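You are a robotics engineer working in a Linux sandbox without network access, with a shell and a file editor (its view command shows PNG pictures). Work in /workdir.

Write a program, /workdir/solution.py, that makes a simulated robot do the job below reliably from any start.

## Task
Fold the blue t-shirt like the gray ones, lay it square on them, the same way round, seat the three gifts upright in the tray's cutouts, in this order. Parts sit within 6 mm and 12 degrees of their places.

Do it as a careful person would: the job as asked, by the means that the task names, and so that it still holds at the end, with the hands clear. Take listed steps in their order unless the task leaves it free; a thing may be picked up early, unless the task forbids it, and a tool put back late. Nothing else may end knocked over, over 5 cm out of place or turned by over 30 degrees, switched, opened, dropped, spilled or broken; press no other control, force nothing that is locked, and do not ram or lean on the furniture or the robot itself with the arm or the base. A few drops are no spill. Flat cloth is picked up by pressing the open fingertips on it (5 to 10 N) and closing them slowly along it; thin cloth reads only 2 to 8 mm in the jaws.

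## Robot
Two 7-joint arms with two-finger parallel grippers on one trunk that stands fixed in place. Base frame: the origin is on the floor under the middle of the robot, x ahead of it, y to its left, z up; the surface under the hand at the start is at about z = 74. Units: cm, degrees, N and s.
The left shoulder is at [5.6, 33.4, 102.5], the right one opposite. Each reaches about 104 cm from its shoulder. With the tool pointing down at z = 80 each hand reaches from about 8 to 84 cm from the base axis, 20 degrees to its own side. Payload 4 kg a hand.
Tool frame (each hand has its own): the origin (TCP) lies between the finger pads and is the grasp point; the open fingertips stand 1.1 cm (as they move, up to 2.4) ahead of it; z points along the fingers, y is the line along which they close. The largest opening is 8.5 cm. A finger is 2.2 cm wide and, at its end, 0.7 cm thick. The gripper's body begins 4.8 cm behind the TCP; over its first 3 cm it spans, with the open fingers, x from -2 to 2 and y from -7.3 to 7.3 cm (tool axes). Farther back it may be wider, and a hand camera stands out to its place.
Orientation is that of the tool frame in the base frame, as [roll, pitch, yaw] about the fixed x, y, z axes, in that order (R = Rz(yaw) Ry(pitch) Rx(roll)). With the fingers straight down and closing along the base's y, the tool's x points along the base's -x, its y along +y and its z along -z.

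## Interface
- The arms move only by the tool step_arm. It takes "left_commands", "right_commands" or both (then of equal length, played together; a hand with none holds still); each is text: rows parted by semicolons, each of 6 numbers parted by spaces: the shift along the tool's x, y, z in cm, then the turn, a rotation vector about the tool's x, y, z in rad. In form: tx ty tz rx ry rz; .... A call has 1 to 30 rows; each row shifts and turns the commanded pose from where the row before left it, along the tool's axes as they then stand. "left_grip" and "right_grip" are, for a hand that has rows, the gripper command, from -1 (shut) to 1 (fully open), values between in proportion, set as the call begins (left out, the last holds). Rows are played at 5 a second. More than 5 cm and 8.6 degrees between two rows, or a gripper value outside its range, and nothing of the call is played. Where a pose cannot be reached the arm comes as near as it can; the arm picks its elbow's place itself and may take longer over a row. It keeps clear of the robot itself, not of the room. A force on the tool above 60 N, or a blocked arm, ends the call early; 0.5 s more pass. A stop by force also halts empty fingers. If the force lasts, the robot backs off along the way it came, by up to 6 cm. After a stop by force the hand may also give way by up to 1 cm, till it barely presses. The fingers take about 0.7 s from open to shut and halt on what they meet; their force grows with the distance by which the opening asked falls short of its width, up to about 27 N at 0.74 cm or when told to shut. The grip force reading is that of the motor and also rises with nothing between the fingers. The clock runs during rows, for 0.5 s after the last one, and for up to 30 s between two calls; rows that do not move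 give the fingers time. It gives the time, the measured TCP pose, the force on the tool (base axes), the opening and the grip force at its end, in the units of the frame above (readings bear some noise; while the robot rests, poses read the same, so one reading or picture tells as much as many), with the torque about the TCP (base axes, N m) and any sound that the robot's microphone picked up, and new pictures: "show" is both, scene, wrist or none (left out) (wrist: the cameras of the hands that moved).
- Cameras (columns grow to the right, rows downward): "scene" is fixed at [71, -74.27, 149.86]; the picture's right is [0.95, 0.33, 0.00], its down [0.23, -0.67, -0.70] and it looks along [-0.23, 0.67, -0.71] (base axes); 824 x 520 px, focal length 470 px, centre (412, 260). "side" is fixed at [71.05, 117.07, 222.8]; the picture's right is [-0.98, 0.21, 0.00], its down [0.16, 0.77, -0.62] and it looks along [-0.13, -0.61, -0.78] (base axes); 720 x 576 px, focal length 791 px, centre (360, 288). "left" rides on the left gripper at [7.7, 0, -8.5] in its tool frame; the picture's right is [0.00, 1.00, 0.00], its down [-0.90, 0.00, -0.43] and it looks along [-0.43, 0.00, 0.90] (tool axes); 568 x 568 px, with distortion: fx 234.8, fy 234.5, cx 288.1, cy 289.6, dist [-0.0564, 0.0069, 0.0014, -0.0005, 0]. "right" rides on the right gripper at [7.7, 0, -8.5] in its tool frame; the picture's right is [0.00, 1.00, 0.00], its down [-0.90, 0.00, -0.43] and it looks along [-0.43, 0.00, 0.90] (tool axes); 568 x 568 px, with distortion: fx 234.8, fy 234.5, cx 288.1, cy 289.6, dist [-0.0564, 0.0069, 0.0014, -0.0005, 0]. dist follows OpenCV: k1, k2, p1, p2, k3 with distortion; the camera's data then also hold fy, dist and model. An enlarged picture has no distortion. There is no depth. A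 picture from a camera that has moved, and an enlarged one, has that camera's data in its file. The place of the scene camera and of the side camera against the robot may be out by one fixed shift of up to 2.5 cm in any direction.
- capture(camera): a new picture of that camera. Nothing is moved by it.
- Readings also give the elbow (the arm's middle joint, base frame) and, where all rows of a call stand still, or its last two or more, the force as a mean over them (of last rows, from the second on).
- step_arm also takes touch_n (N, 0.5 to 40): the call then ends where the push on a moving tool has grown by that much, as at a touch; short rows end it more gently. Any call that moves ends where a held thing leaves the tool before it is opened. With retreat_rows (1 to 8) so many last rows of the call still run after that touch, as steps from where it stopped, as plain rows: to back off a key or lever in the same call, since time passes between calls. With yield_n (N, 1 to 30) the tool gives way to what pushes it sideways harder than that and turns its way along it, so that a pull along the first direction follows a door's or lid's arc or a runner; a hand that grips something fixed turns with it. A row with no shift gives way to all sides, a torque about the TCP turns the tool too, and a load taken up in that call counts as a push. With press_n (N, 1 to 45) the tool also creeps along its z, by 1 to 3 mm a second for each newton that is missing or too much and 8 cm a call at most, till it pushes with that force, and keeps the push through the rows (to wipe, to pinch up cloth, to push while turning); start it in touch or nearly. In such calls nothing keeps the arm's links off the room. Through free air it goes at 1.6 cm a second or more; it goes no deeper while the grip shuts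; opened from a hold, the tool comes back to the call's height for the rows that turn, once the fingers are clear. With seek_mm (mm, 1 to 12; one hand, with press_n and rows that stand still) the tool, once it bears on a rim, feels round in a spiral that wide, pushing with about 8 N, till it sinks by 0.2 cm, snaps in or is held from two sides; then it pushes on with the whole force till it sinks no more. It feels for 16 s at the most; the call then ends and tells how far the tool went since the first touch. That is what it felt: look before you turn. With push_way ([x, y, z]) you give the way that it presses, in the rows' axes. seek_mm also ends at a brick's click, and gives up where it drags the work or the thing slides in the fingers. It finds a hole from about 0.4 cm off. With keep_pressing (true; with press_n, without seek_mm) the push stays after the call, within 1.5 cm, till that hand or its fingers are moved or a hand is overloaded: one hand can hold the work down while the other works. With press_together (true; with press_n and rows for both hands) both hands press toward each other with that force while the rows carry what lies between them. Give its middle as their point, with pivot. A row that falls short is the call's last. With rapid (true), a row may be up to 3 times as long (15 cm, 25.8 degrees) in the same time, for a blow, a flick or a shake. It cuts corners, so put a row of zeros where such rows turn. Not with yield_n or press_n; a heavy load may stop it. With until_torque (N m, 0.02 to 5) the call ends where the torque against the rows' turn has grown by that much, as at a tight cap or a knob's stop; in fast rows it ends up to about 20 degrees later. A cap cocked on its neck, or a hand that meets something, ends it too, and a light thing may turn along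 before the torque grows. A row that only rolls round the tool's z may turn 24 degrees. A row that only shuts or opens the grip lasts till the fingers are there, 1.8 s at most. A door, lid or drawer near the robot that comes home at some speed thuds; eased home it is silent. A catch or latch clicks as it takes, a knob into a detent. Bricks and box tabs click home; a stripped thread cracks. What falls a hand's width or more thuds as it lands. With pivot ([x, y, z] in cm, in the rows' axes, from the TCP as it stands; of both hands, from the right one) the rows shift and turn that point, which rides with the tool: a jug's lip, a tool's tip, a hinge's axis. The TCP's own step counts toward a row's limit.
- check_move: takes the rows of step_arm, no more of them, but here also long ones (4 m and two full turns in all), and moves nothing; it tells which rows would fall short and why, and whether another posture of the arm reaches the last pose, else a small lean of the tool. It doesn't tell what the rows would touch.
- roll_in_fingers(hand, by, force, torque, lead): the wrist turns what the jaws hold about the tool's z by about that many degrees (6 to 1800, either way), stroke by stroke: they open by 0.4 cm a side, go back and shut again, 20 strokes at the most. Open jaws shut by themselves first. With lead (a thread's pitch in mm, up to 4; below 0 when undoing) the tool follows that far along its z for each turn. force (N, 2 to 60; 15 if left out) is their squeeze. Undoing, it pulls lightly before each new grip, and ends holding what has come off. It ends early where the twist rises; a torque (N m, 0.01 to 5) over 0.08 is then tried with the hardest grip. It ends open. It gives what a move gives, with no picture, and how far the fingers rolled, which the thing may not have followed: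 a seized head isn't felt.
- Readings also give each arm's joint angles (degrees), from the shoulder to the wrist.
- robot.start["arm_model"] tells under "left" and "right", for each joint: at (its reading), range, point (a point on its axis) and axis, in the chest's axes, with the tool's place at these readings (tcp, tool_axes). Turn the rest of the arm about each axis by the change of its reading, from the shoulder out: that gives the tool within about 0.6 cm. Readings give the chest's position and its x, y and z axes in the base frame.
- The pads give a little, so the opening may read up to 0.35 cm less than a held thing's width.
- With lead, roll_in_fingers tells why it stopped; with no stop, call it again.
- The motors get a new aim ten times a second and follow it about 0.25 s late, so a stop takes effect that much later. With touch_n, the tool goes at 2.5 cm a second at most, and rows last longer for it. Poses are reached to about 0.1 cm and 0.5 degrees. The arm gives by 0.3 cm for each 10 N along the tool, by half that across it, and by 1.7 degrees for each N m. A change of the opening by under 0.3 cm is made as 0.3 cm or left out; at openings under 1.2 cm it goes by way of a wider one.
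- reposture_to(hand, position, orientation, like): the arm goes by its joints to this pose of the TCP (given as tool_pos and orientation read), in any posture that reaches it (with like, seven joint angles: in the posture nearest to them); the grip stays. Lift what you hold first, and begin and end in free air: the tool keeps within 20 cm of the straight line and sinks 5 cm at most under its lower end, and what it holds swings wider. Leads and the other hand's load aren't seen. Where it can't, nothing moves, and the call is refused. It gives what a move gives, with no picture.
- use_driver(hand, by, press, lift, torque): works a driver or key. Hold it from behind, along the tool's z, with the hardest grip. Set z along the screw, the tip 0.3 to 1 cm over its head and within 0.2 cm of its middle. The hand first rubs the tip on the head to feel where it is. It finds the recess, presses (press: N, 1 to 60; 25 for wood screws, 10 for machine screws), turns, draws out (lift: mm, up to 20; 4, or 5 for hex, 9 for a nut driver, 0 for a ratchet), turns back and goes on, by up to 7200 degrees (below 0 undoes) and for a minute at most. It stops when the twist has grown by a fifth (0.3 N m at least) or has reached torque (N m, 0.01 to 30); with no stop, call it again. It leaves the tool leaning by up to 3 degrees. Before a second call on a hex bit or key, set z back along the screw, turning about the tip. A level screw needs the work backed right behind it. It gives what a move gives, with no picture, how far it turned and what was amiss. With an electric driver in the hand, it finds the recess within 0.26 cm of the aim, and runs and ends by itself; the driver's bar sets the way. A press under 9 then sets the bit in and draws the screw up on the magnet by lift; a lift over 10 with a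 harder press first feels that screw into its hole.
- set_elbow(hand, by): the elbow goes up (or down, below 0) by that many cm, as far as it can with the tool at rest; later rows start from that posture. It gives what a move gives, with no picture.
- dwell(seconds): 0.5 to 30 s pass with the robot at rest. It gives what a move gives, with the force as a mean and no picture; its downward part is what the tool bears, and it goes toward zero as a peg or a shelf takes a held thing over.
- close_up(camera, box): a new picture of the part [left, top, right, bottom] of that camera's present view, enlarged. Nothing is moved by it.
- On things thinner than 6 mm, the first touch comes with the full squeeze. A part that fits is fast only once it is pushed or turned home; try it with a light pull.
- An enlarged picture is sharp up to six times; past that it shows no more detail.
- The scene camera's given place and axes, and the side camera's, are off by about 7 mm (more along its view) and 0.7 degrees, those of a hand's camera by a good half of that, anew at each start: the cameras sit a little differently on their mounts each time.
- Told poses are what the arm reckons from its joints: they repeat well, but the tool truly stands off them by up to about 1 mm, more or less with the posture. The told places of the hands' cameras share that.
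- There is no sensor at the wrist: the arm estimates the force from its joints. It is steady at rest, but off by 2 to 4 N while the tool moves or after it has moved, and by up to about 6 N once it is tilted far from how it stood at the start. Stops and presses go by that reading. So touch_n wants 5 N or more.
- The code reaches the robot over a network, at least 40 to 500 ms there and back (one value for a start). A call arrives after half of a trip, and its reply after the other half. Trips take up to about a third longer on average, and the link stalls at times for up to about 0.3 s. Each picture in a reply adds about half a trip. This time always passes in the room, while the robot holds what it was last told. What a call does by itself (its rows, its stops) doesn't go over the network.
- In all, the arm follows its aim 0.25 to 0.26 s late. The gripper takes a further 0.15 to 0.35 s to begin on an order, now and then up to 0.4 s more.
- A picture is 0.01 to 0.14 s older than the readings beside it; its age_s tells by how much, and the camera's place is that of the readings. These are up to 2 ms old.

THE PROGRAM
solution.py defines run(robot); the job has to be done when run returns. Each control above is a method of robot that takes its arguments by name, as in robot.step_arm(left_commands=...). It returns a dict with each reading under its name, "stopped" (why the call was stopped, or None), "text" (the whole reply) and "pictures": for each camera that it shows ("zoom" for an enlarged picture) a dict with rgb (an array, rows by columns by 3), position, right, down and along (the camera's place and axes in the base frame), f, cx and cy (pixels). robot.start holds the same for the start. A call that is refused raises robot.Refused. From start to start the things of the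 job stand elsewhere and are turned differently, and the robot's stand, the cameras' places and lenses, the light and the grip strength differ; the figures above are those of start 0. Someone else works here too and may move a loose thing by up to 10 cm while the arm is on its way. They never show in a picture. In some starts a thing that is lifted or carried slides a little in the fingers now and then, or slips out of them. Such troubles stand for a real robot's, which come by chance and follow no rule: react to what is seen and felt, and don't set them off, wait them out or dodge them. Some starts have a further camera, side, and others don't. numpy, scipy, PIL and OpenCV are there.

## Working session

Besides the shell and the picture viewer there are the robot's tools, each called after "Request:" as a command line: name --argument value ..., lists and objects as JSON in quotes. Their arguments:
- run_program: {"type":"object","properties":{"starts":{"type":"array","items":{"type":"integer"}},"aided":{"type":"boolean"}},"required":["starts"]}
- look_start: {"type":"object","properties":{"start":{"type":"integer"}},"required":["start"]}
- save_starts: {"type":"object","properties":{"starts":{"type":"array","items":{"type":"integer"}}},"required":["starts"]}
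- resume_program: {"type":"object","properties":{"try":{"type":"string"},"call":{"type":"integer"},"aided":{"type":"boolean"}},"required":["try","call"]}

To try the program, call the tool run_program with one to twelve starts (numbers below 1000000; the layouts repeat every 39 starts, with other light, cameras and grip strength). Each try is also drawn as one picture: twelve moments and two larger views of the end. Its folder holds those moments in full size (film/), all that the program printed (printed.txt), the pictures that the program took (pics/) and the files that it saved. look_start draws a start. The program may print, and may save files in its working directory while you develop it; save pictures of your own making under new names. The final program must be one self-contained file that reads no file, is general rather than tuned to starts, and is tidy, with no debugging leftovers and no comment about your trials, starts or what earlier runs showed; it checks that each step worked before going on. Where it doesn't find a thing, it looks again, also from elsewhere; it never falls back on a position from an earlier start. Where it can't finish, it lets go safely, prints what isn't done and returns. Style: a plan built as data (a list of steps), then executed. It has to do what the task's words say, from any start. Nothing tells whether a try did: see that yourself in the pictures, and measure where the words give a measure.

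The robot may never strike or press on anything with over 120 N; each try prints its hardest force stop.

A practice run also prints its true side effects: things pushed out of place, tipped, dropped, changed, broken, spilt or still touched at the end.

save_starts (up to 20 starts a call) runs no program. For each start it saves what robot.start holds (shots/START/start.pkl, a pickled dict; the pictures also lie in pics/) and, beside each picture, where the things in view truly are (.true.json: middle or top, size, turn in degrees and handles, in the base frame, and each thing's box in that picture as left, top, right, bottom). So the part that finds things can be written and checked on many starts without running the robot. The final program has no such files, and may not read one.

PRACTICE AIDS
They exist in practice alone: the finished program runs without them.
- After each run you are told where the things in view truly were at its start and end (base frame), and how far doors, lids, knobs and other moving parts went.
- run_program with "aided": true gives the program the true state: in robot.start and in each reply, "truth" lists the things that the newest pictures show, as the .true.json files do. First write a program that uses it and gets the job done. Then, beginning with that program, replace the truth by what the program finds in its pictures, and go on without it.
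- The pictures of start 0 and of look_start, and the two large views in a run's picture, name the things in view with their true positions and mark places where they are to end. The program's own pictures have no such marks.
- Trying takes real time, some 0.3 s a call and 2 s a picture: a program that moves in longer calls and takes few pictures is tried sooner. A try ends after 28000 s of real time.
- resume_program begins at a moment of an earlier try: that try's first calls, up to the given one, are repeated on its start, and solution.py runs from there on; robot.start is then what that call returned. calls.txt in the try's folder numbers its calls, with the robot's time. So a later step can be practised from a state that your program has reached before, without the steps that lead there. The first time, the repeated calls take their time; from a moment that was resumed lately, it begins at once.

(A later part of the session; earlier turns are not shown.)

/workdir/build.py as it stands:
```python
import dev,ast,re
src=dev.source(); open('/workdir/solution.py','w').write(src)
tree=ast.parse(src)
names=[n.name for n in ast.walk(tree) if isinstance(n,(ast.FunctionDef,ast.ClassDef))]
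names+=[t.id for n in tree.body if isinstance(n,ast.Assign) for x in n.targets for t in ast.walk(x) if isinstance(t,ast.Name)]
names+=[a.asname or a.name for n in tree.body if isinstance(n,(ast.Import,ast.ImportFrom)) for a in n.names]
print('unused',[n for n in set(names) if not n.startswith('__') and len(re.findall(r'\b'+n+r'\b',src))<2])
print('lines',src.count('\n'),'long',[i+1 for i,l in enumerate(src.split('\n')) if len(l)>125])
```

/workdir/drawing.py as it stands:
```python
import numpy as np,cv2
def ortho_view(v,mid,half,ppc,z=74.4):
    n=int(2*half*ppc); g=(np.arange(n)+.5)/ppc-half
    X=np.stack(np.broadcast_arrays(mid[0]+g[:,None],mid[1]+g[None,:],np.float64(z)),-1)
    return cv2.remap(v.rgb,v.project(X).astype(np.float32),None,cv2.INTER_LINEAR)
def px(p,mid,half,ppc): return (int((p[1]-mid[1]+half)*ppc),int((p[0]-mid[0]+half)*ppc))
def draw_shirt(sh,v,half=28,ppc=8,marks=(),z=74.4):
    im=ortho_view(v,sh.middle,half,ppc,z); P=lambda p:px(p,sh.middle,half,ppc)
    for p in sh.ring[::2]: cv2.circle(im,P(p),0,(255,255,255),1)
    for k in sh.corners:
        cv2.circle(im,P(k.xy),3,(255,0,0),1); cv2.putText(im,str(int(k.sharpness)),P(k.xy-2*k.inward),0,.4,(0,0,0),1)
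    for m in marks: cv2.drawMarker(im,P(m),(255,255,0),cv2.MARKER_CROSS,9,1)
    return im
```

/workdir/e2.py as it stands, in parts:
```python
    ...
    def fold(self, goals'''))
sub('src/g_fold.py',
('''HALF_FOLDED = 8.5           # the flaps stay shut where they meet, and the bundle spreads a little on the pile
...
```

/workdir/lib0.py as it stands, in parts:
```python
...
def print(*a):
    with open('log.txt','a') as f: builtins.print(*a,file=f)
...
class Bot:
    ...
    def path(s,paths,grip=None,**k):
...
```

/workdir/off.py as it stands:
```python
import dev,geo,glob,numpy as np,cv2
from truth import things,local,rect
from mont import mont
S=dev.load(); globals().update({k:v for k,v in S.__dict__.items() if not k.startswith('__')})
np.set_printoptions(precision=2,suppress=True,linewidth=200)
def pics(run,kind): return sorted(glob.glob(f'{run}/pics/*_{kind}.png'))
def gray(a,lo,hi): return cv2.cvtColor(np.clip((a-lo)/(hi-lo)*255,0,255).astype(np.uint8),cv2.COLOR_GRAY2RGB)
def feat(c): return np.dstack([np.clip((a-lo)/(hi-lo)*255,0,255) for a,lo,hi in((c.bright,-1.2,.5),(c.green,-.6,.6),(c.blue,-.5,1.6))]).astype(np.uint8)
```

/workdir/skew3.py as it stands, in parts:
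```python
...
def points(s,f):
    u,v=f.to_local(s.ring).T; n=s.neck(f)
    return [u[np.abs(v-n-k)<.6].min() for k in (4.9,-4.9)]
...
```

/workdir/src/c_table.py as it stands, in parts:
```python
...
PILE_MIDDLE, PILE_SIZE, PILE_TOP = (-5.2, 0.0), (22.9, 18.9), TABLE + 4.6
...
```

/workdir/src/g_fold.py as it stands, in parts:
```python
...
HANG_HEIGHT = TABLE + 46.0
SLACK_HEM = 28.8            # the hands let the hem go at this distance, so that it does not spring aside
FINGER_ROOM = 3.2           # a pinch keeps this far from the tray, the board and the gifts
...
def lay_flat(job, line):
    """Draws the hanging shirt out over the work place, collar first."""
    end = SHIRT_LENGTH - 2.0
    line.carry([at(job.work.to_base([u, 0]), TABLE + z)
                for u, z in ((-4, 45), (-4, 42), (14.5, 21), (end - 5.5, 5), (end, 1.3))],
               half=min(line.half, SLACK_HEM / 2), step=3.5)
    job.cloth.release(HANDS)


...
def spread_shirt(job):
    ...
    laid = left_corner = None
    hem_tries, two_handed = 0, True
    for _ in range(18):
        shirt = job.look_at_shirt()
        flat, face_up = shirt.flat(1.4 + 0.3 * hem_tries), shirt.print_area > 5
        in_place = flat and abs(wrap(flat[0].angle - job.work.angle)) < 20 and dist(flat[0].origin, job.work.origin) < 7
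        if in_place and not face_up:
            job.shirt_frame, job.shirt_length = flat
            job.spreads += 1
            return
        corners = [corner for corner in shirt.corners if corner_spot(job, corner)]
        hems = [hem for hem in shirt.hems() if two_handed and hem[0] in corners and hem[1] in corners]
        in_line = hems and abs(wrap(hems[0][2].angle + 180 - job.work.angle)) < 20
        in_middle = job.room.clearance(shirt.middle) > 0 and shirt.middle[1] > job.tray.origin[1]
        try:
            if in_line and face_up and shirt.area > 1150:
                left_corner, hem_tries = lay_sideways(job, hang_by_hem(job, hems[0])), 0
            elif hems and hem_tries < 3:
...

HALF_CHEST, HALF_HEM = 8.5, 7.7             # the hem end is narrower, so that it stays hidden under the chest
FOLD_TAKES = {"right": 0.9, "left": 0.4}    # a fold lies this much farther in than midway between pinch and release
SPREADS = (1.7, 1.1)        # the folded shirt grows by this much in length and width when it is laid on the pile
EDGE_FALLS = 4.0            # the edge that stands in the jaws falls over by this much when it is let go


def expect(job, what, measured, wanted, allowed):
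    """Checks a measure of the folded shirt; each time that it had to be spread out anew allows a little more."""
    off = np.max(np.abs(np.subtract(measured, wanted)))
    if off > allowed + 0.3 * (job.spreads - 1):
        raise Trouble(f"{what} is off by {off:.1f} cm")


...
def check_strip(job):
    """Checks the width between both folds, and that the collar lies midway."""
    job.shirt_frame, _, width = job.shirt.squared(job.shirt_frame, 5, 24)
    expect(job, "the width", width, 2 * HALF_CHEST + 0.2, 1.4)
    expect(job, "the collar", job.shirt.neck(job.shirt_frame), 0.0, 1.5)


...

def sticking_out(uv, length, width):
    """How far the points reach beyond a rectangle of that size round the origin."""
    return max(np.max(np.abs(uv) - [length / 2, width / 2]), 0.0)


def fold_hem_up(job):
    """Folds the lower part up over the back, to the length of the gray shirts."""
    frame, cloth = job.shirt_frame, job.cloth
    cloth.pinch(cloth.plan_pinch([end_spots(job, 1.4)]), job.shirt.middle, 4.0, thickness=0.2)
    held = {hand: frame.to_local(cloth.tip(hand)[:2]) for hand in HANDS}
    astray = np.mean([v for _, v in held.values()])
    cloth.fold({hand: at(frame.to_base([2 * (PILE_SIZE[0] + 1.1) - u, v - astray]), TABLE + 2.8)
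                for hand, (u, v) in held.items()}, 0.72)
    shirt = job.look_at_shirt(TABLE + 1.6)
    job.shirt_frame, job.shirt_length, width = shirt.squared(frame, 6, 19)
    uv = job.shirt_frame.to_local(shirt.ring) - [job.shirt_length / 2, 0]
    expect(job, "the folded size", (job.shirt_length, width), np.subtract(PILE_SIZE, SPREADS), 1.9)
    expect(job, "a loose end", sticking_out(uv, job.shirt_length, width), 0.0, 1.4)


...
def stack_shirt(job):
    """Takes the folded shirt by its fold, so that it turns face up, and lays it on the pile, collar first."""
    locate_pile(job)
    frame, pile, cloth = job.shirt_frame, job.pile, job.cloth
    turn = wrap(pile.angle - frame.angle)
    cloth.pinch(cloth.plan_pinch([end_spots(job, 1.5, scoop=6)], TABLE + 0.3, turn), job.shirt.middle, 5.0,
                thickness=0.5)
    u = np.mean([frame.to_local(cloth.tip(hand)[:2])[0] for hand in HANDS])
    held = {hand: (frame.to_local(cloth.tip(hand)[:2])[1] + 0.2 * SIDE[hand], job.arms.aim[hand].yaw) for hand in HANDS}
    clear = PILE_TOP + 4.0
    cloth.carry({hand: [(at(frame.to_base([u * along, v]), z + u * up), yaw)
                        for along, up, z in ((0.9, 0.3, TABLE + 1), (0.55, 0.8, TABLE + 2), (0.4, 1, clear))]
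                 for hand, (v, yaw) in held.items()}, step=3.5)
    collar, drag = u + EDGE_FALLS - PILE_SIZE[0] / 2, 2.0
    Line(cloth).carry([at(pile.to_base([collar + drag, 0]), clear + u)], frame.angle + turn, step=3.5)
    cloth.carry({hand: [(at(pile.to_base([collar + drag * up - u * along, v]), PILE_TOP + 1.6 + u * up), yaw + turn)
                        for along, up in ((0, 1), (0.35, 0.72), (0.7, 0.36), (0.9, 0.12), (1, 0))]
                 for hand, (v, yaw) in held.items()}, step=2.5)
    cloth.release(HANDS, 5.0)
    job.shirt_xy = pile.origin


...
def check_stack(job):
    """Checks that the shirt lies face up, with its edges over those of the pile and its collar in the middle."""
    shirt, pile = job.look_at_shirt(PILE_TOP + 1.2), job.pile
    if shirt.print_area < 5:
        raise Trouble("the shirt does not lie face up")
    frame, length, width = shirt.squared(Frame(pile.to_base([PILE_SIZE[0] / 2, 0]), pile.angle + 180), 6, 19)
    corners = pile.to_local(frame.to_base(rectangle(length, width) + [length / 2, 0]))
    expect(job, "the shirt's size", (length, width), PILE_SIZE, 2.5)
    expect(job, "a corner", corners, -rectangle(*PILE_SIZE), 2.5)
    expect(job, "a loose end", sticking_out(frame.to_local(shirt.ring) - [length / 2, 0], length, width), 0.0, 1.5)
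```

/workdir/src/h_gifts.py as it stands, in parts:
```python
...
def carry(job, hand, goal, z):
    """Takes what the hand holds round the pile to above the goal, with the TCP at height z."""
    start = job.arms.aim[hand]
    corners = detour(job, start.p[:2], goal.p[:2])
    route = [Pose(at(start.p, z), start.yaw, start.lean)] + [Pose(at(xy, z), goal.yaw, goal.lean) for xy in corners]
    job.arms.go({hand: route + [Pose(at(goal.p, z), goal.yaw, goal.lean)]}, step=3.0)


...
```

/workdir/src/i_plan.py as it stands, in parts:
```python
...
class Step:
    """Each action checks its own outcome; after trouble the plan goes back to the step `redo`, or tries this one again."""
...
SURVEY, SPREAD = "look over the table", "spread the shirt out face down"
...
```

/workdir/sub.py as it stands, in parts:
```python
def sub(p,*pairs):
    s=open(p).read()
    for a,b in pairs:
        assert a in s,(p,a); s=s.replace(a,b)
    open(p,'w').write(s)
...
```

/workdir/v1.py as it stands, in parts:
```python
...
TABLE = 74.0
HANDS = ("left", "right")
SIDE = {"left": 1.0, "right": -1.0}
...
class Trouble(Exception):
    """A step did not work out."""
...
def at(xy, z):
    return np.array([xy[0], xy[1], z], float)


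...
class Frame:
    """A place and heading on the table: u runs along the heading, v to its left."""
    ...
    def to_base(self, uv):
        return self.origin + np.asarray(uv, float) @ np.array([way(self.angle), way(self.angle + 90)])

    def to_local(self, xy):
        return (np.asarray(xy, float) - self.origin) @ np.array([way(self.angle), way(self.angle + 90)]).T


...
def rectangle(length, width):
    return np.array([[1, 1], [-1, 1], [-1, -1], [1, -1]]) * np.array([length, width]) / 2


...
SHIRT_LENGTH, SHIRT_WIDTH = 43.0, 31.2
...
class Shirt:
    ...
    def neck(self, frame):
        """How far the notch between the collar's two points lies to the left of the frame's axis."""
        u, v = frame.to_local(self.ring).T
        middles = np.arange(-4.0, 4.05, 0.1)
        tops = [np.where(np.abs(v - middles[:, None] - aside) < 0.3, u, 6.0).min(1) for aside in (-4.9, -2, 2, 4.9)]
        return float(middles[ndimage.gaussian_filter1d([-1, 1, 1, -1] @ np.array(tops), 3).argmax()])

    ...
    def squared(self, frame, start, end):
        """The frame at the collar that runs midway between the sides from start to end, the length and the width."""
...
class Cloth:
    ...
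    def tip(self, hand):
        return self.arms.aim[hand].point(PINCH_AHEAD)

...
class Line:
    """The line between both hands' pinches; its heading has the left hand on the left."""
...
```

```bash
cd /workdir; cat src/f_job.py src/i_plan.py; cat final.py; cat ev.py
```

```text
# ---------------------------------------------------------------- the job's state

LOOK_HEIGHT = 116.0
SIGHT_DISTANCE = 23.0       # from the same distance straight above, a camera errs by the same shift everywhere


def other(hand):
    return HANDS[1 - HANDS.index(hand)]


class Job:
    """The robot's parts and what is known of the table."""

    def __init__(self, robot):
        self.arms = Arms(robot)
        self.eyes = Eyes(self.arms)
        self.cloth = Cloth(self.arms)
        self.tray = self.pile = self.room = self.work = self.relay = self.shirt = self.shirt_frame = None
        self.gifts = all_gifts()
        self.shirt_xy, self.shirt_length, self.spreads = None, SHIRT_LENGTH, 0

    def put_hands(self, places, **options):
        """Takes the empty hands to places high above the table, and unwinds the arms there if need be."""
        arms = self.arms
        routes = arms.routes({hand: [(np.array(place, float), 0.0)] for hand, place in places.items()})
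        stopped = arms.move(routes, **options)
        for hand in places:
            if stopped or arms.twisted(hand):
                arms.reposture(hand, routes[hand][-1])

    def park(self, hands=HANDS):
        places = {hand: [40, 48 * SIDE[hand], 108] for hand in hands}
        if any(dist(self.arms.aim[hand].p, place) > 3 for hand, place in places.items()):
            self.put_hands(places)

    def reach(self, hand, pose):
        """Takes one empty hand to a pose above the things on the table, with the other hand out of the way."""
        self.park([other(hand)])
        route = self.arms.routes({hand: [(pose.p, pose.yaw)]})[hand][:-1] + [pose] * 2
        if self.arms.move({hand: route}) or self.arms.twisted(hand):
            self.arms.reposture(hand, pose)

    def sight(self, hand, point, swing=0.0):
        """A close view with the hand's camera straight above the point."""
        heading = outward(hand, point)
        poses = [Pose(point + [0, 0, SIGHT_DISTANCE], heading + swing, lean * way(heading)) for lean in range(0, 31, 3)]
        poses = [pose.shifted(-pose.R @ CAMERA_PLACE) for pose in poses]
        poses = [pose for pose in poses if within_reach(hand, pose)]
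        if not poses:
            raise OutOfReach("a place is out of the camera's reach")
        self.reach(hand, poses[0])
        return self.eyes.zoom(hand, [point + at(8 * way(angle), 0) for angle in range(0, 360, 30)])

    def hover(self, xy, z=LOOK_HEIGHT, hand=None):
        """Brings a camera above the place and the other hand out of the way; returns the camera's hand."""
        hand = hand or ("left" if xy[1] > 0 else "right")
        aside = SIDE[other(hand)] * max(SIDE[other(hand)] * xy[1] + 38, 20)
        self.put_hands({hand: [min(xy[0] - 6, 58), xy[1], z], other(hand): [42, aside, 108]})
        return hand

    def overviews(self, attempt=0):
        """Both cameras' views of the whole table; each further attempt looks from elsewhere."""
        x, y = ((48, 30), (42, 20), (54, 40))[attempt % 3]
        self.put_hands({hand: [x, y * SIDE[hand], LOOK_HEIGHT] for hand in HANDS})
        return [self.eyes.view(hand) for hand in HANDS]

    def find_tray(self):
        """Finds the tray on the whole table; returns the views that show it."""
        for attempt in range(3):
            with suppress(NotInView):
                views = self.overviews(attempt)
                self.tray = find_tray(views)
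                return views
        raise Trouble("the tray is nowhere to be seen")

    def look_at_shirt(self, z=TABLE + 0.4):
        """The shirt from straight above; where it is not wholly in view, it is looked for on the whole table."""
        for attempt in range(3):
            try:
                view = self.eyes.zoom_on(self.hover(self.shirt_xy), self.shirt_xy, 30)
                shirt = Shirt([view], z)
                centred = dist(shirt.middle, self.shirt_xy) < 12
                self.shirt_xy = shirt.middle
                if (shirt.whole and centred) or attempt == 2:
                    self.shirt = shirt
                    self.room.update(view)
                    return shirt
            except NotInView:
                self.shirt_xy = Shirt(self.overviews(attempt), z).middle
        raise Trouble("the blue shirt is not in view")


def survey(job):
    """Finds the tray, the shirt and a free place to fold it."""
    for hand in sorted(HANDS, key=lambda hand: -abs(job.arms.aim[hand].p[1])):
        job.arms.reposture(hand, Pose([48, 30 * SIDE[hand], LOOK_HEIGHT]))
    views = job.find_tray()
    job.room = Room(views, job.tray)
    for gift in job.gifts.values():
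        with suppress(NotInView):
            find_gift(views, gift, job.tray)
            job.room.add(gift.outline())
    job.work = job.room.place_for(shirt_outline(spacing=1.0))
    job.shirt_xy = Shirt(views).middle


def calibrate(job, hand):
    """Finds how far the hand's camera sits off its told place, from two opposite views of a gift or of the pile."""
    marks = [at(gift.frame.origin, TABLE + gift.height + 0.5) for gift in job.gifts.values() if gift.frame]
    marks.append(at(job.tray.to_base(PILE_MIDDLE), PILE_TOP))
    point = min(marks, key=lambda mark: dist(mark[:2], (45, 33 * SIDE[hand])))
    layers, axes = [], []
    for swing, half in ((-90, 7.0), (90, 4.5)):
        chart = Chart([job.sight(hand, point, swing)], point[2], point[:2] - half, point[:2] + half, 20)
        layers.append(np.dstack([chart.bright, chart.blue, chart.green]))
        axes.append(job.arms.pose(hand).R[:2, :2])
    _, likeness, _, cell = cv2.minMaxLoc(cv2.matchTemplate(*layers, cv2.TM_CCOEFF_NORMED))
    shift = np.linalg.solve(axes[0] - axes[1], 2.5 - np.array(cell[::-1]) / 20)
    if likeness < 0.7 or np.linalg.norm(shift) > 1.2:
        raise Trouble("the two views do not match")
    job.eyes.shift[hand] += at(shift, 0) @ CAMERA_AXES
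# ---------------------------------------------------------------- the plan

@dataclass
class Step:
    """Each action checks its own outcome; after trouble the plan goes back to the step `redo`, or tries this one again."""
    name: str
    action: Callable
    args: tuple = ()
    redo: str = ""
    tries: int = 4


SURVEY, SPREAD = "look over the table", "spread the shirt out face down"
PLAN = [
    Step(SURVEY, survey),
    Step("calibrate the left camera", calibrate, ("left",), SURVEY),
    Step("calibrate the right camera", calibrate, ("right",), SURVEY),
    Step(SPREAD, spread_shirt, tries=2),
    Step("fold the shirt's right side in", fold_side, ("right",), SPREAD),
    Step("fold the shirt's left side in", fold_side, ("left",), SPREAD),
    Step("check the shirt's width", check_strip, (), SPREAD),
    Step("fold the shirt's hem up", fold_hem_up, (), SPREAD),
    Step("lay the shirt on the pile", stack_shirt, (), SPREAD),
    Step("pat the shirt smooth", smooth_shirt),
    Step("check that the shirt lies square", check_stack, (), SPREAD),
    Step("find the gifts", locate_gifts),
    Step("bring the tin", bring_gift, ("tin",), tries=6),
    Step("seat the tin", seat_gift, ("tin",), "bring the tin", 6),
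    Step("bring the purse", bring_gift, ("purse",), tries=6),
    Step("seat the purse", seat_gift, ("purse",), "bring the purse", 6),
    Step("bring the brush", bring_gift, ("brush",), tries=6),
    Step("stand the brush up", stand_brush_up, (), "bring the brush"),
    Step("seat the brush", seat_gift, ("brush",), "bring the brush", 6),
    Step("take the hands away", Job.park),
]


def empty_hands(job):
    """Puts down whatever the hands hold, lets go and lifts them clear."""
    arms = job.arms
    for hand in HANDS:
        if arms.width(hand) > 2.0 and arms.reading[hand + "_gripper_force"] > 8:
            start = arms.aim[hand]
            arms.move({hand: start.raised(TABLE + 0.5 - start.point(PINCH_AHEAD)[2])}, step=0.4, touch_n=6)
            let_go(job, hand, arms.width(hand))
    put_shirt_down(job)


def run(robot):
    job = Job(robot)
    names, failures, index = [step.name for step in PLAN], Counter(), 0
    while index < len(PLAN):
        step = PLAN[index]
        try:
            step.action(job, *step.args)
            index += 1
        except (Trouble, robot.Refused) as trouble:
            print(f"{step.name}: {trouble}")
            with suppress(Trouble, robot.Refused):
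                empty_hands(job)
            failures[step.name] += 1
            if failures[step.name] >= step.tries:
                with suppress(Trouble, robot.Refused):
                    job.park()
                print("Not done: " + "; ".join(names[index:]))
                return
            index = names.index(step.redo or step.name)
    print("The shirt lies folded on the pile and the three gifts are seated.")
import sys
from ev import *
ims=[];lab=[]
for r in sorted(sum((glob.glob(a) for a in sys.argv[1:]),[])):
    L=looks(r); pile=true_pile(r)
    for k,(n,v,s) in enumerate(L):
        if dist(s.middle,pile.origin)<5 and k>2 and L[k-1][2].area<520 and dist(L[k-1][2].middle,pile.origin)>10:
            s=Shirt([v],79.8); uv=pile.to_local(s.ring); lo,hi=uv.min(0),uv.max(0)
            fr=Frame(pile.to_base([11.45,0]),pile.angle+180); own,ln,w=s.squared(fr,6,19)
            cor=np.abs(pile.to_local(own.to_base(rectangle(ln,w)+[ln/2,0]))+rectangle(*PILE_SIZE)).max()
            hull=cv2.convexHull(s.ring.astype(np.float32)); gap=np.array([cv2.pointPolygonTest(hull,tuple(map(float,p)),True) for p in s.ring])
            notch=gap[(uv[:,0]<5)|(np.abs(uv[:,1])>7.5)].max()
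            ow=own.to_local(s.ring)
            print(len(ims),r[-4:],n,'outer',(hi-lo-PILE_SIZE).round(1),'size',np.subtract((ln,w),PILE_SIZE).round(1),f'edge {np.abs(np.abs([lo,hi])-np.divide(PILE_SIZE,2)).max():.1f} corner {cor:.1f} loose {sticking_out(ow-[ln/2,0],ln,w):.1f} notch {notch:.1f} neck {s.neck(fr):.1f} {s.neck(own):.1f} turn {wrap(own.angle-fr.angle):.0f} fill {s.area/np.prod(hi-lo):.2f}')
            ims.append(draw(v,pile)); lab.append(f'{len(lab)} {r[-4:]}')
cv2.imwrite('/tmp/m.png',mont(ims,7,270,lab))
"""plain runs: the program's looks at the shirt, and the last one against the true pile"""
import sys,os
from off import *
from drawing import draw_shirt
def looks(r):
    W={}
    for h in HANDS:
        f=[x for x in sorted(glob.glob(r+f'/pics/*_{h}.png')) if not os.path.basename(x).startswith('000')][0]; W[h]=wood_colour(geo.load(f))
    wood=(W['left']+W['right'])/2; out=[]
    for f in sorted(glob.glob(r+'/pics/*_zoom.png')):
        p=geo.load(f)
        if p['position'][2]>121 and p['along'][2]<-.8:
            v=View(p,W['left' if p['position'][1]>0 else 'right'])
            try: out.append((os.path.basename(f)[:3],v,Shirt([v],74.8)))
            except Trouble: pass
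    return out
def draw(v,pile,ppc=12):
    g=(np.arange(32*ppc)+.5)/ppc-16; U,V=np.meshgrid(-g,-g,indexing='ij'); xy=pile.to_base(np.stack([U,V],-1))
    im=cv2.remap(v.rgb,v.project(np.concatenate([xy,np.full((*U.shape,1),79.8)],-1)).astype(np.float32),None,cv2.INTER_LINEAR)
    P=lambda q:(int((16-q[1])*ppc),int((16-q[0])*ppc))
    cv2.rectangle(im,P((11.45,9.45)),P((-11.45,-9.45)),(255,255,0),1)
    return im[:,:,::-1]
def true_pile(r):
    T=things(int(r.split('start')[1])%39)['folded gray t-shirt']; return Frame(np.array(T['centre'][:2]),T['yaw']+90)
if __name__=='__main__':
    ims=[];lab=[]
    if sys.argv[1]=='all':
        for r in sys.argv[2:]:
            for n,v,s in looks(r): ims.append(draw_shirt(s,v,28,5,z=74.8)[:,:,::-1]); lab.append(r[-4:]+' '+n)
        cv2.imwrite('/tmp/m.png',mont(ims,8,240,lab))
    else:
        for r in sorted(glob.glob(sys.argv[1])):
            pile=true_pile(r); n,v,_=looks(r)[-1]; s=Shirt([v],79.8); u,w=pile.to_local(s.ring).T
            side=(u>-9)&(u<6); back=(np.abs(w)<6.5)&(u<0)
            print(r[-4:],f'u {u.min():.1f}({np.median(u[back]):.1f})..{u.max():.1f}  v {w.min():.1f}({np.median(w[side&(w<0)]):.1f})..{w.max():.1f}({np.median(w[side&(w>0)]):.1f}) area {s.area:.0f} neck {-s.neck(Frame(pile.to_base([u.max(),0]),pile.angle+180)):.1f}')
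            ims.append(draw(v,pile)); lab.append(r[-4:])
            im=cv2.imread(sorted(glob.glob(r+'/film/*.png'))[-1]); p=geo.load(r+'/pics/000_scene.png') if os.path.exists(r+'/pics/000_scene.png') else geo.load(f"shots/{int(r.split('start')[1])%39}/pics/000_scene.png")
            k=im.shape[1]/p['rgb'].shape[1]; c=View(p,np.ones(3)).project(at(pile.to_base([4,0]),79))*k; h=21*p['f']*k/dist(at(pile.origin,79),p['position'])
            ims.append(cv2.resize(cv2.getRectSubPix(im,(int(2*h),int(2*h)),(float(c[0]),float(c[1]))),(384,384),interpolation=cv2.INTER_CUBIC)); lab.append('end')
        cv2.imwrite('/tmp/m.png',mont(ims,4,384,lab))
```

```bash
cd /workdir; cat sub.py; cat > /tmp/p1.py <<'EOF'
import sys; sys.path.insert(0,'/workdir')
from sub import sub
sub('src/g_fold.py',
("SLACK_HEM = 28.8 ", "SLACK_HEM = 29.5 "),
("""    line.carry([at(job.work.to_base([u, 0]), TABLE + z)
                for u, z in ((-4, 45), (-4, 42), (14.5, 21), (end - 5.5, 5), (end, 1.3))],
               half=min(line.half, SLACK_HEM / 2), step=3.5)
""","""    points = [at(job.work.to_base([u, 0]), TABLE + z)
              for u, z in ((-4, 45), (-4, 42), (14.5, 21), (end - 5.5, 5), (end, 1.3))]
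    line.carry(points + points[-1:], half=min(line.half, SLACK_HEM / 2), step=3.5)
"""),
("HALF_CHEST, HALF_HEM = 8.5, 7.7 ", "HALF_CHEST, HALF_HEM = 8.4, 7.2 "),
("""EDGE_FALLS = 4.0            # the edge that stands in the jaws falls over by this much when it is let go
""","""EDGE_FALLS = 4.0            # the edge that stands in the jaws falls over by this much when it is let go
MOST_SPREADS = 7            # the shirt is folded anew until it is neat, so many times at the most
"""),
("""    if off > allowed + 0.3 * (job.spreads - 1):
        raise Trouble(f"{what} is off by {off:.1f} cm")
""","""    if off > allowed + 0.12 * (job.spreads - 1):
        flaw = f"{what} is off by {off:.1f} cm"
        if job.spreads < MOST_SPREADS:
            raise Trouble(flaw)
        job.flaws.append(flaw)
"""),
("""width, 2 * HALF_CHEST + 0.2, 1.4)""","""width, 2 * HALF_CHEST - 0.1, 1.6)"""),
("""    job.shirt_frame, job.shirt_length, width = shirt.squared(frame, 6, 19)
    uv = job.shirt_frame.to_local(shirt.ring) - [job.shirt_length / 2, 0]
    expect(job, "the folded size", (job.shirt_length, width), np.subtract(PILE_SIZE, SPREADS), 1.9)
    expect(job, "a loose end", sticking_out(uv, job.shirt_length, width), 0.0, 1.4)
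""","""    own, length, width = shirt.squared(frame, 6, 19)
    job.shirt_length = frame.to_local(own.to_base([length, 0]))[0]
    expect(job, "the folded size", (length, width), np.subtract(PILE_SIZE, SPREADS), 1.9)
    expect(job, "a loose end", sticking_out(shirt, own, length, width), 0.0, 1.4)
"""),
('''def sticking_out(uv, length, width):
    """How far the points reach beyond a rectangle of that size round the origin."""
    return max(np.max(np.abs(uv) - [length / 2, width / 2]), 0.0)
''','''def sticking_out(shirt, frame, length, width):
    """How far the shirt reaches beyond a rectangle of that size that begins at the frame's origin."""
    return max(np.max(np.abs(frame.to_local(shirt.ring) - [length / 2, 0]) - [length / 2, width / 2]), 0.0)
'''),
("""    u = np.mean([frame.to_local(cloth.tip(hand)[:2])[0] for hand in HANDS])
    held = {hand: (frame.to_local(cloth.tip(hand)[:2])[1] + 0.2 * SIDE[hand], job.arms.aim[hand].yaw) for hand in HANDS}
    clear = PILE_TOP + 4.0
""","""    held = {hand: (*frame.to_local(cloth.tip(hand)[:2]) + [0, 0.2 * SIDE[hand]], job.arms.aim[hand].yaw)
            for hand in HANDS}
    hanging, clear = np.mean([u for u, _, _ in held.values()]), PILE_TOP + 4.0
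"""),
("""                 for hand, (v, yaw) in held.items()}, step=3.5)
    collar, drag = u + EDGE_FALLS - PILE_SIZE[0] / 2, 2.0
    Line(cloth).carry([at(pile.to_base([collar + drag, 0]), clear + u)], frame.angle + turn, step=3.5)
""","""                 for hand, (u, v, yaw) in held.items()}, step=3.5)
    collar, drag = hanging + EDGE_FALLS - PILE_SIZE[0] / 2, 2.0
    Line(cloth).carry([at(pile.to_base([collar + drag, 0]), clear + hanging)], frame.angle + turn, step=3.5)
"""),
("""                 for hand, (v, yaw) in held.items()}, step=2.5)""","""                 for hand, (u, v, yaw) in held.items()}, step=2.5)"""),
("""    frame, length, width = shirt.squared(Frame(pile.to_base([PILE_SIZE[0] / 2, 0]), pile.angle + 180), 6, 19)
    corners = pile.to_local(frame.to_base(rectangle(length, width) + [length / 2, 0]))
    expect(job, "the shirt's size", (length, width), PILE_SIZE, 2.5)
    expect(job, "a corner", corners, -rectangle(*PILE_SIZE), 2.5)
    expect(job, "a loose end", sticking_out(frame.to_local(shirt.ring) - [length / 2, 0], length, width), 0.0, 1.5)
""","""    from_collar = Frame(pile.to_base([PILE_SIZE[0] / 2, 0]), pile.angle + 180)
    own, length, width = shirt.squared(from_collar, 6, 19)
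    uv = pile.to_local(shirt.ring)
    expect(job, "the shirt's size", [(length, width), np.ptp(uv, axis=0)], PILE_SIZE, 2.0)
    expect(job, "an edge", [-uv.min(0), uv.max(0)], np.divide(PILE_SIZE, 2), 2.0)
    expect(job, "the collar", shirt.neck(from_collar), 0.0, 2.0)
    expect(job, "a loose end", sticking_out(shirt, own, length, width), 0.0, 1.0)
"""))
sub('src/f_job.py',
("self.shirt_xy, self.shirt_length, self.spreads = None, SHIRT_LENGTH, 0","self.shirt_xy, self.shirt_length, self.spreads, self.flaws = None, SHIRT_LENGTH, 0, []"))
sub('src/g_fold.py',
("""            job.spreads += 1
""","""            job.spreads, job.flaws = job.spreads + 1, []
"""))
sub('src/i_plan.py',
("    tries: int = 4","    tries: int = 8"),
("Step(SURVEY, survey),","Step(SURVEY, survey, tries=3),"),
('("left",), SURVEY),','("left",), SURVEY, 4),'),
('("right",), SURVEY),','("right",), SURVEY, 4),'),
('("tin",), tries=6)','("tin",))'),('("purse",), tries=6)','("purse",))'),('("brush",), tries=6)','("brush",))'),
('"bring the tin", 6)','"bring the tin")'),('"bring the purse", 6)','"bring the purse")'),('"bring the brush", 6)','"bring the brush")'),
("""    print("The shirt lies folded on the pile and the three gifts are seated.")""",
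"""    if job.flaws:
        print("Not done: the gifts are seated, but the shirt is not folded neatly; " + "; ".join(job.flaws))
    else:
        print("The shirt lies folded on the pile and the three gifts are seated.")"""))
EOF
python3 /tmp/p1.py; sed -i 's/sticking_out(ow-\[ln\/2,0\],ln,w)/sticking_out(s,own,ln,w)/' final.py; python3 build.py; cat t13.py | head -60; cat src/c_table.py
```

```text
def sub(p,*pairs):
    s=open(p).read()
    for a,b in pairs:
        assert a in s,(p,a); s=s.replace(a,b)
    open(p,'w').write(s)
def between(p,a,b,new):
    s=open(p).read(); i=s.index(a); j=s.index(b,i+1) if b else len(s); open(p,'w').write(s[:i]+new+s[j:])
unused []
lines 1759 long []
import re,sys,os
os.makedirs('/tmp/f',exist_ok=True)
import exp; from exp import S
import fake,glob
r='/workdir/runs/016_start2030'; txt=open(r+'/log.txt').read(); os.chdir('/tmp/f'); open('log.txt','w')
def pics(name): 
    sec=[x for x in re.split(r'^== ',txt,flags=re.M) if x.startswith(name)][-1]
    return [r+'/pics/'+m for m in re.findall(r"close_up .*'camera': '(?:left|right)'.* pic (\S+)",sec)]
wide={h:r+'/pics/'+re.search(r"capture .*'"+h+r"'.* pic (\S+)",txt)[1] for h in S.HANDS}
z=pics('calibrate the left')+pics('calibrate the right')+pics('spread')[-1:]+pics("fold the shirt's right")+pics("fold the shirt's left")+pics("fold the shirt's hem")+pics('lay the')+pics("square")*4
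f=fake.Fake(2,z,wide); f.truth={}
S.Job.peek=lambda *a,**k:None
S.PLAN[:]=[p for p in S.PLAN[:11] if 'calib' not in p.name]; f.zooms=z[4:]
import hooks; hooks.LOOSE[0]=2
S.run(f); exp.pats(exp.JOBS[0]); print(open('log.txt').read())
# ---------------------------------------------------------------- seeing the table

SURVEYED = (14, -90), (98, 80)
NEUTRAL = 0.26              # gray, cream and blue things are bluer than this; wood and card are not
TRAY_SIZE = (35.0, 24.0)    # in the tray's frame, u points to the end with the cutouts
INSERT_MIDDLE, INSERT_SIZE, INSERT_TOP = (12.2, 0.0), (10.1, 23.2), TABLE + 1.55
PILE_MIDDLE, PILE_SIZE, PILE_TOP = (-5.2, 0.0), (22.9, 18.9), TABLE + 4.6
CUTOUT_MIDDLES = {"tin": (12.3, 7.35), "purse": (12.3, -0.38), "brush": (12.3, -7.42)}


def in_box(uv, middle, size):
    return (np.abs(uv - middle) <= np.divide(size, 2)).all(-1)


def greenness(chart):
    """About 0 for wood, card and gray, and 0.4 for the tin."""
    return np.where(chart.blue < SHIRT_BLUE, chart.green + 0.25 * chart.blue, 0.0)


def purse_red(chart):
    return chart.green < -0.33


def find_tray(views):
    """The tray's frame: where a light insert with three dark cutouts lies next to a light pile."""
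    chart = Chart(views, INSERT_TOP, *SURVEYED, 2)
    light = (chart.blue > NEUTRAL) & (chart.bright > -1.3) & (greenness(chart) < 0.21) & ~purse_red(chart)
    light = np.where(light, 1.0, -1.0) * chart.seen
    cells = chart.around(24.0)
    best = (0.0, None)
    for angle in range(-180, 180, 3):
        uv = Frame(np.zeros(2), angle).to_local(cells)
        holes = np.any([in_box(uv, middle, (4.4, 2.8)) for middle in CUTOUT_MIDDLES.values()], 0)
        rims = in_box(uv, INSERT_MIDDLE, INSERT_SIZE) & ~np.any(
            [in_box(uv, middle, (7.4, 5.4)) for middle in CUTOUT_MIDDLES.values()], 0)
        around = in_box(uv, (12.0, 0.0), (16.0, 29.0)) & ~in_box(uv, (0, 0), TRAY_SIZE)
        parts = (in_box(uv, PILE_MIDDLE, (14.0, 12.0)), 1), (rims, 1), (holes, -1), (around, -1)
        pattern = sum(sign * part / part.sum() for part, sign in parts) / len(parts)
        score = cv2.filter2D(light.astype(np.float32), -1, pattern.astype(np.float32), borderType=cv2.BORDER_CONSTANT)
        cell = np.unravel_index(score.argmax(), score.shape)
        best = max(best, (score[cell], Frame(chart.xy[cell], angle)), key=lambda entry: entry[0])
    if best[0] < 0.7:
        raise NotInView("the tray is not in view")
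    return best[1]


def find_pile(view, tray):
    """The frame of the gray pile, heading to its collar."""
    chart = Chart([view], PILE_TOP - 0.5, tray.origin - 25, tray.origin + 25, 4)
    uv = tray.to_local(chart.xy)
    gray = in_box(uv, PILE_MIDDLE, np.add(PILE_SIZE, (1.5, 4))) & (chart.blue > NEUTRAL + 0.14) & (chart.blue < SHIRT_BLUE)
    patches = chart.patches(chart.opened(chart.closed(gray, 1.0), 3.0), 250)
    if not patches:
        raise NotInView("the gray pile is not in view")
    uv = tray.to_local(chart.outline(patches[0]))
    back, (right, left) = np.percentile(uv[:, 0], 8), np.percentile(uv[:, 1], [10, 90])
    return Frame(tray.to_base([back + PILE_SIZE[0] / 2 - 0.6, (left + right) / 2]), tray.angle)


class Room:
    """How far each place on the table is from everything but the shirt."""

    def __init__(self, views, tray):
        self.chart = chart = Chart(views, TABLE + 1, *SURVEYED, 2)
        self.known = in_box(tray.to_local(chart.xy), (0, 0), TRAY_SIZE)
        self.taken = ~chart.seen
        self._mark(chart, 5.0)
        top = chart.seen & (((chart.bright > -0.35) & ~self.taken) | (chart.blue > SHIRT_BLUE))
        self.near_edge = chart.xy[(top[:, np.abs(chart.xy[0, :, 1] - 8) < 22].mean(1) > 0.6).argmax(), 0, 0]
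        self._measure()

    def _mark(self, chart, fringe):
        wood = (chart.blue < 0.58) & (np.abs(chart.green) < 0.28) & (chart.bright > -1.0)
        shirt = cv2.dilate(chart.opened(chart.blue > SHIRT_BLUE, 2).astype(np.uint8), chart.disc(fringe)) > 0
        self.taken = np.where(chart.seen & ~shirt, ~wood, self.taken)

    def _measure(self):
        chart = self.chart
        free = ~(chart.opened(self.taken, 2.0) | self.known) | (chart.xy[..., 0] < self.near_edge + 1.5)
        self.gap = (ndimage.distance_transform_edt(free) - ndimage.distance_transform_edt(~free)) / chart.scale

    def update(self, view):
        self._mark(Chart([view], TABLE + 1, *SURVEYED, 2), 2.5)
        self._measure()

    def add(self, outline):
        """Marks a thing that its colour does not tell from the table."""
        self.known |= self.chart.filled(outline)
        self._measure()

    def clearance(self, xy):
        return self.chart.sample(self.gap, np.atleast_2d(xy)).reshape(np.shape(xy)[:-1])

    def place_for(self, outline):
        """The frame, near the robot and heading away from it, in which this outline has the most room."""
        def merit(frame):
            room = np.minimum(self.clearance(frame.to_base(outline)), 4.0)
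            return (room.min() + 3 * room.mean() - 0.03 * abs(frame.origin[1]) - 0.1 * frame.origin[0]
                    - 0.05 * abs(frame.angle))
        nearest = max(self.near_edge, 28.0)
        return max((Frame(np.array([x, y]), angle) for x in (nearest, nearest + 2) for y in np.arange(-10.0, 26.0)
                    for angle in (-10, -5, 0, 5, 10)), key=merit)
```

```bash
cd /workdir; sed -i 's/HALF_CHEST, HALF_HEM = 8.4, 7.2 /HALF_CHEST, HALF_HEM = 8.5, 7.2 /; s/width, 2 \* HALF_CHEST - 0.1, 1.6)/width, 2 * HALF_CHEST - 0.4, 1.6)/' src/g_fold.py; python3 build.py; timeout 500 python3 t13.py 2>&1 | cut -c1-150 | tail -40; cat exp.py | head -30; cat stub.py
```

```text
unused []
lines 1759 long []
The shirt lies folded on the pile and the three gifts are seated.
== look over the table
work Frame(origin=array([28.,  5.]), angle=0) tray Frame(origin=array([ 51., -37.]), angle=-9)
== spread the shirt out face down
LOOK 1 spread_shirt area 1365 print 0 whole True hems 1 [50.4  3.7]
== fold the shirt's right side in
LOOK 2 fold_side area 1085 print 0 whole True hems 0 [50.6  6.9]
EXPECT the right fold off -0.2..1.6 allowed 2.0
EXPECT the right fold's lower end off -1.8..-1.3 allowed 3.0
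== fold the shirt's left side in
LOOK 3 fold_side area 666 print 0 whole True hems 0 [50.1  2.2]
EXPECT the left fold off -0.4..0.6 allowed 2.0
EXPECT the left fold's lower end off -1.2..0.7 allowed 3.0
== check the shirt's width
EXPECT the width off [0.1] allowed 1.6
EXPECT the collar off [-0.7] allowed 1.5
== fold the shirt's hem up
LOOK 4 fold_hem_up area 336 print 0 whole True hems 0 [39.9  4.4]
EXPECT the folded size off [0.6, -1.4] allowed 1.9
EXPECT a loose end off [0.5] allowed 1.4
== lay the shirt on the pile
== pat the shirt smooth
== check that the shirt lies square
LOOK 5 check_stack area 353 print 18 whole True hems 0 [ 44.1 -35.4]
EXPECT the shirt's size off [-1.0, -1.7, -0.8, -1.2] allowed 2.0
EXPECT an edge off [1.1, -1.0, -1.9, -0.2] allowed 2.0
EXPECT the collar off [0.1] allowed 2.0
EXPECT a loose end off [0.6] allowed 1.0
The shirt lies folded on the pile and the three gifts are seated.
== pat middle
LOOK 6 check_stack area 353 print 18 whole True hems 0 [ 44.1 -35.4]
== pat chest
LOOK 7 check_stack area 353 print 18 whole True hems 0 [ 44.1 -35.4]

import dev,time,os,numpy as np,geo,traceback
from dev import log
S=dev.load()
def both(*a): log(*a); print(*a)
S.print=both
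import hooks; hooks.install(S)
JOBS=[]; hooks.plan_hooks(S,JOBS)
def pats(job):
    pile=job.pile
    def show(tag): log('== '+tag); job.look_at_shirt(S.PILE_TOP+1.2); hooks.truth(job)
    def spots(u,v): return {h:S.Spot(pile.to_base([u,v*S.SIDE[h]]),pile.angle+180,care=.35) for h in S.HANDS}
    job.park(['left']); job.cloth.pat({'right':S.Spot(pile.to_base([-9,0]),pile.angle+90,care=.35)},S.PILE_TOP+.7); show('pat middle')
    job.cloth.pat(spots(1,5.5),S.PILE_TOP+1.0); show('pat chest'); job.peek(r=17)
def hang_pictures():
    carry=S.Line.carry
    def g(self,points,*a,**k):
        carry(self,points,*a,**k)
        if hooks.TAG[0]=='stack_shirt':
            JOBS[0].peek(S.at(JOBS[0].pile.origin,90),26)
            for h in S.HANDS: hooks.N[0]+=1; geo.save(f'look{hooks.N[0]:02d}_hang.png',self.cloth.arms.picture(h)['rgb'])
    S.Line.carry=g
def run(robot):
    s=int(os.getcwd().split('start')[1]); t0=time.time(); cut=[x.name for x in S.PLAN].index('find the gifts')
    if 1000<=s<2000:
        S.PLAN[:]=S.PLAN[:3]+S.PLAN[cut:]
        init=S.Room.__init__
        def room_init(self,views,tray):
            init(self,views,tray); self.add(S.Shirt(views).ring)
        S.Room.__init__=room_init
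    if 3000<=s<4000: S.PLAN[:]=S.PLAN[:cut]
import sys
sys.path.insert(0,'/workdir')
import dev,exp
def run(robot):
    exp.run(dev.Spy(robot))
```

```bash
cd /workdir; cp solution.py v2.py; python3 -c "import ast;ast.parse(open('solution.py').read())"; head -30 solution.py
```

```text
"""Folds the blue t-shirt onto the gray pile, then seats the tin, the purse and the brush in the tray.

The job is the list PLAN near the end of this file. Everything is found with the two hand cameras.
"""
import math
from collections import Counter
from contextlib import suppress
from dataclasses import dataclass
from itertools import combinations, islice, permutations, product
from typing import Callable

import cv2
import numpy as np
from scipy import ndimage, optimize
from scipy.spatial import cKDTree
from scipy.spatial.transform import Rotation

# Lengths are in cm, angles in degrees, forces in N; all places are in the base frame.
TABLE = 74.0
HANDS = ("left", "right")
SIDE = {"left": 1.0, "right": -1.0}
SHOULDER = {"left": np.array([6.0, 33.0, 102.5]), "right": np.array([6.0, -33.0, 102.5])}
UPPER_ARM, FOREARM, WRIST_TO_TCP = 42.1, 31.4, 31.0
FULL_OPENING = 8.5
CAMERA_PLACE = np.array([7.7, 0.0, -8.5])                                     # in the tool frame
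CAMERA_AXES = np.array([[0, 1, 0], [-0.902, 0, -0.432], [-0.432, 0, 0.902]]).T  # right, down, along
FINGER_SLOPE = 0.075        # a hand camera sees its own fingers only farther down than this


class Trouble(Exception):
```

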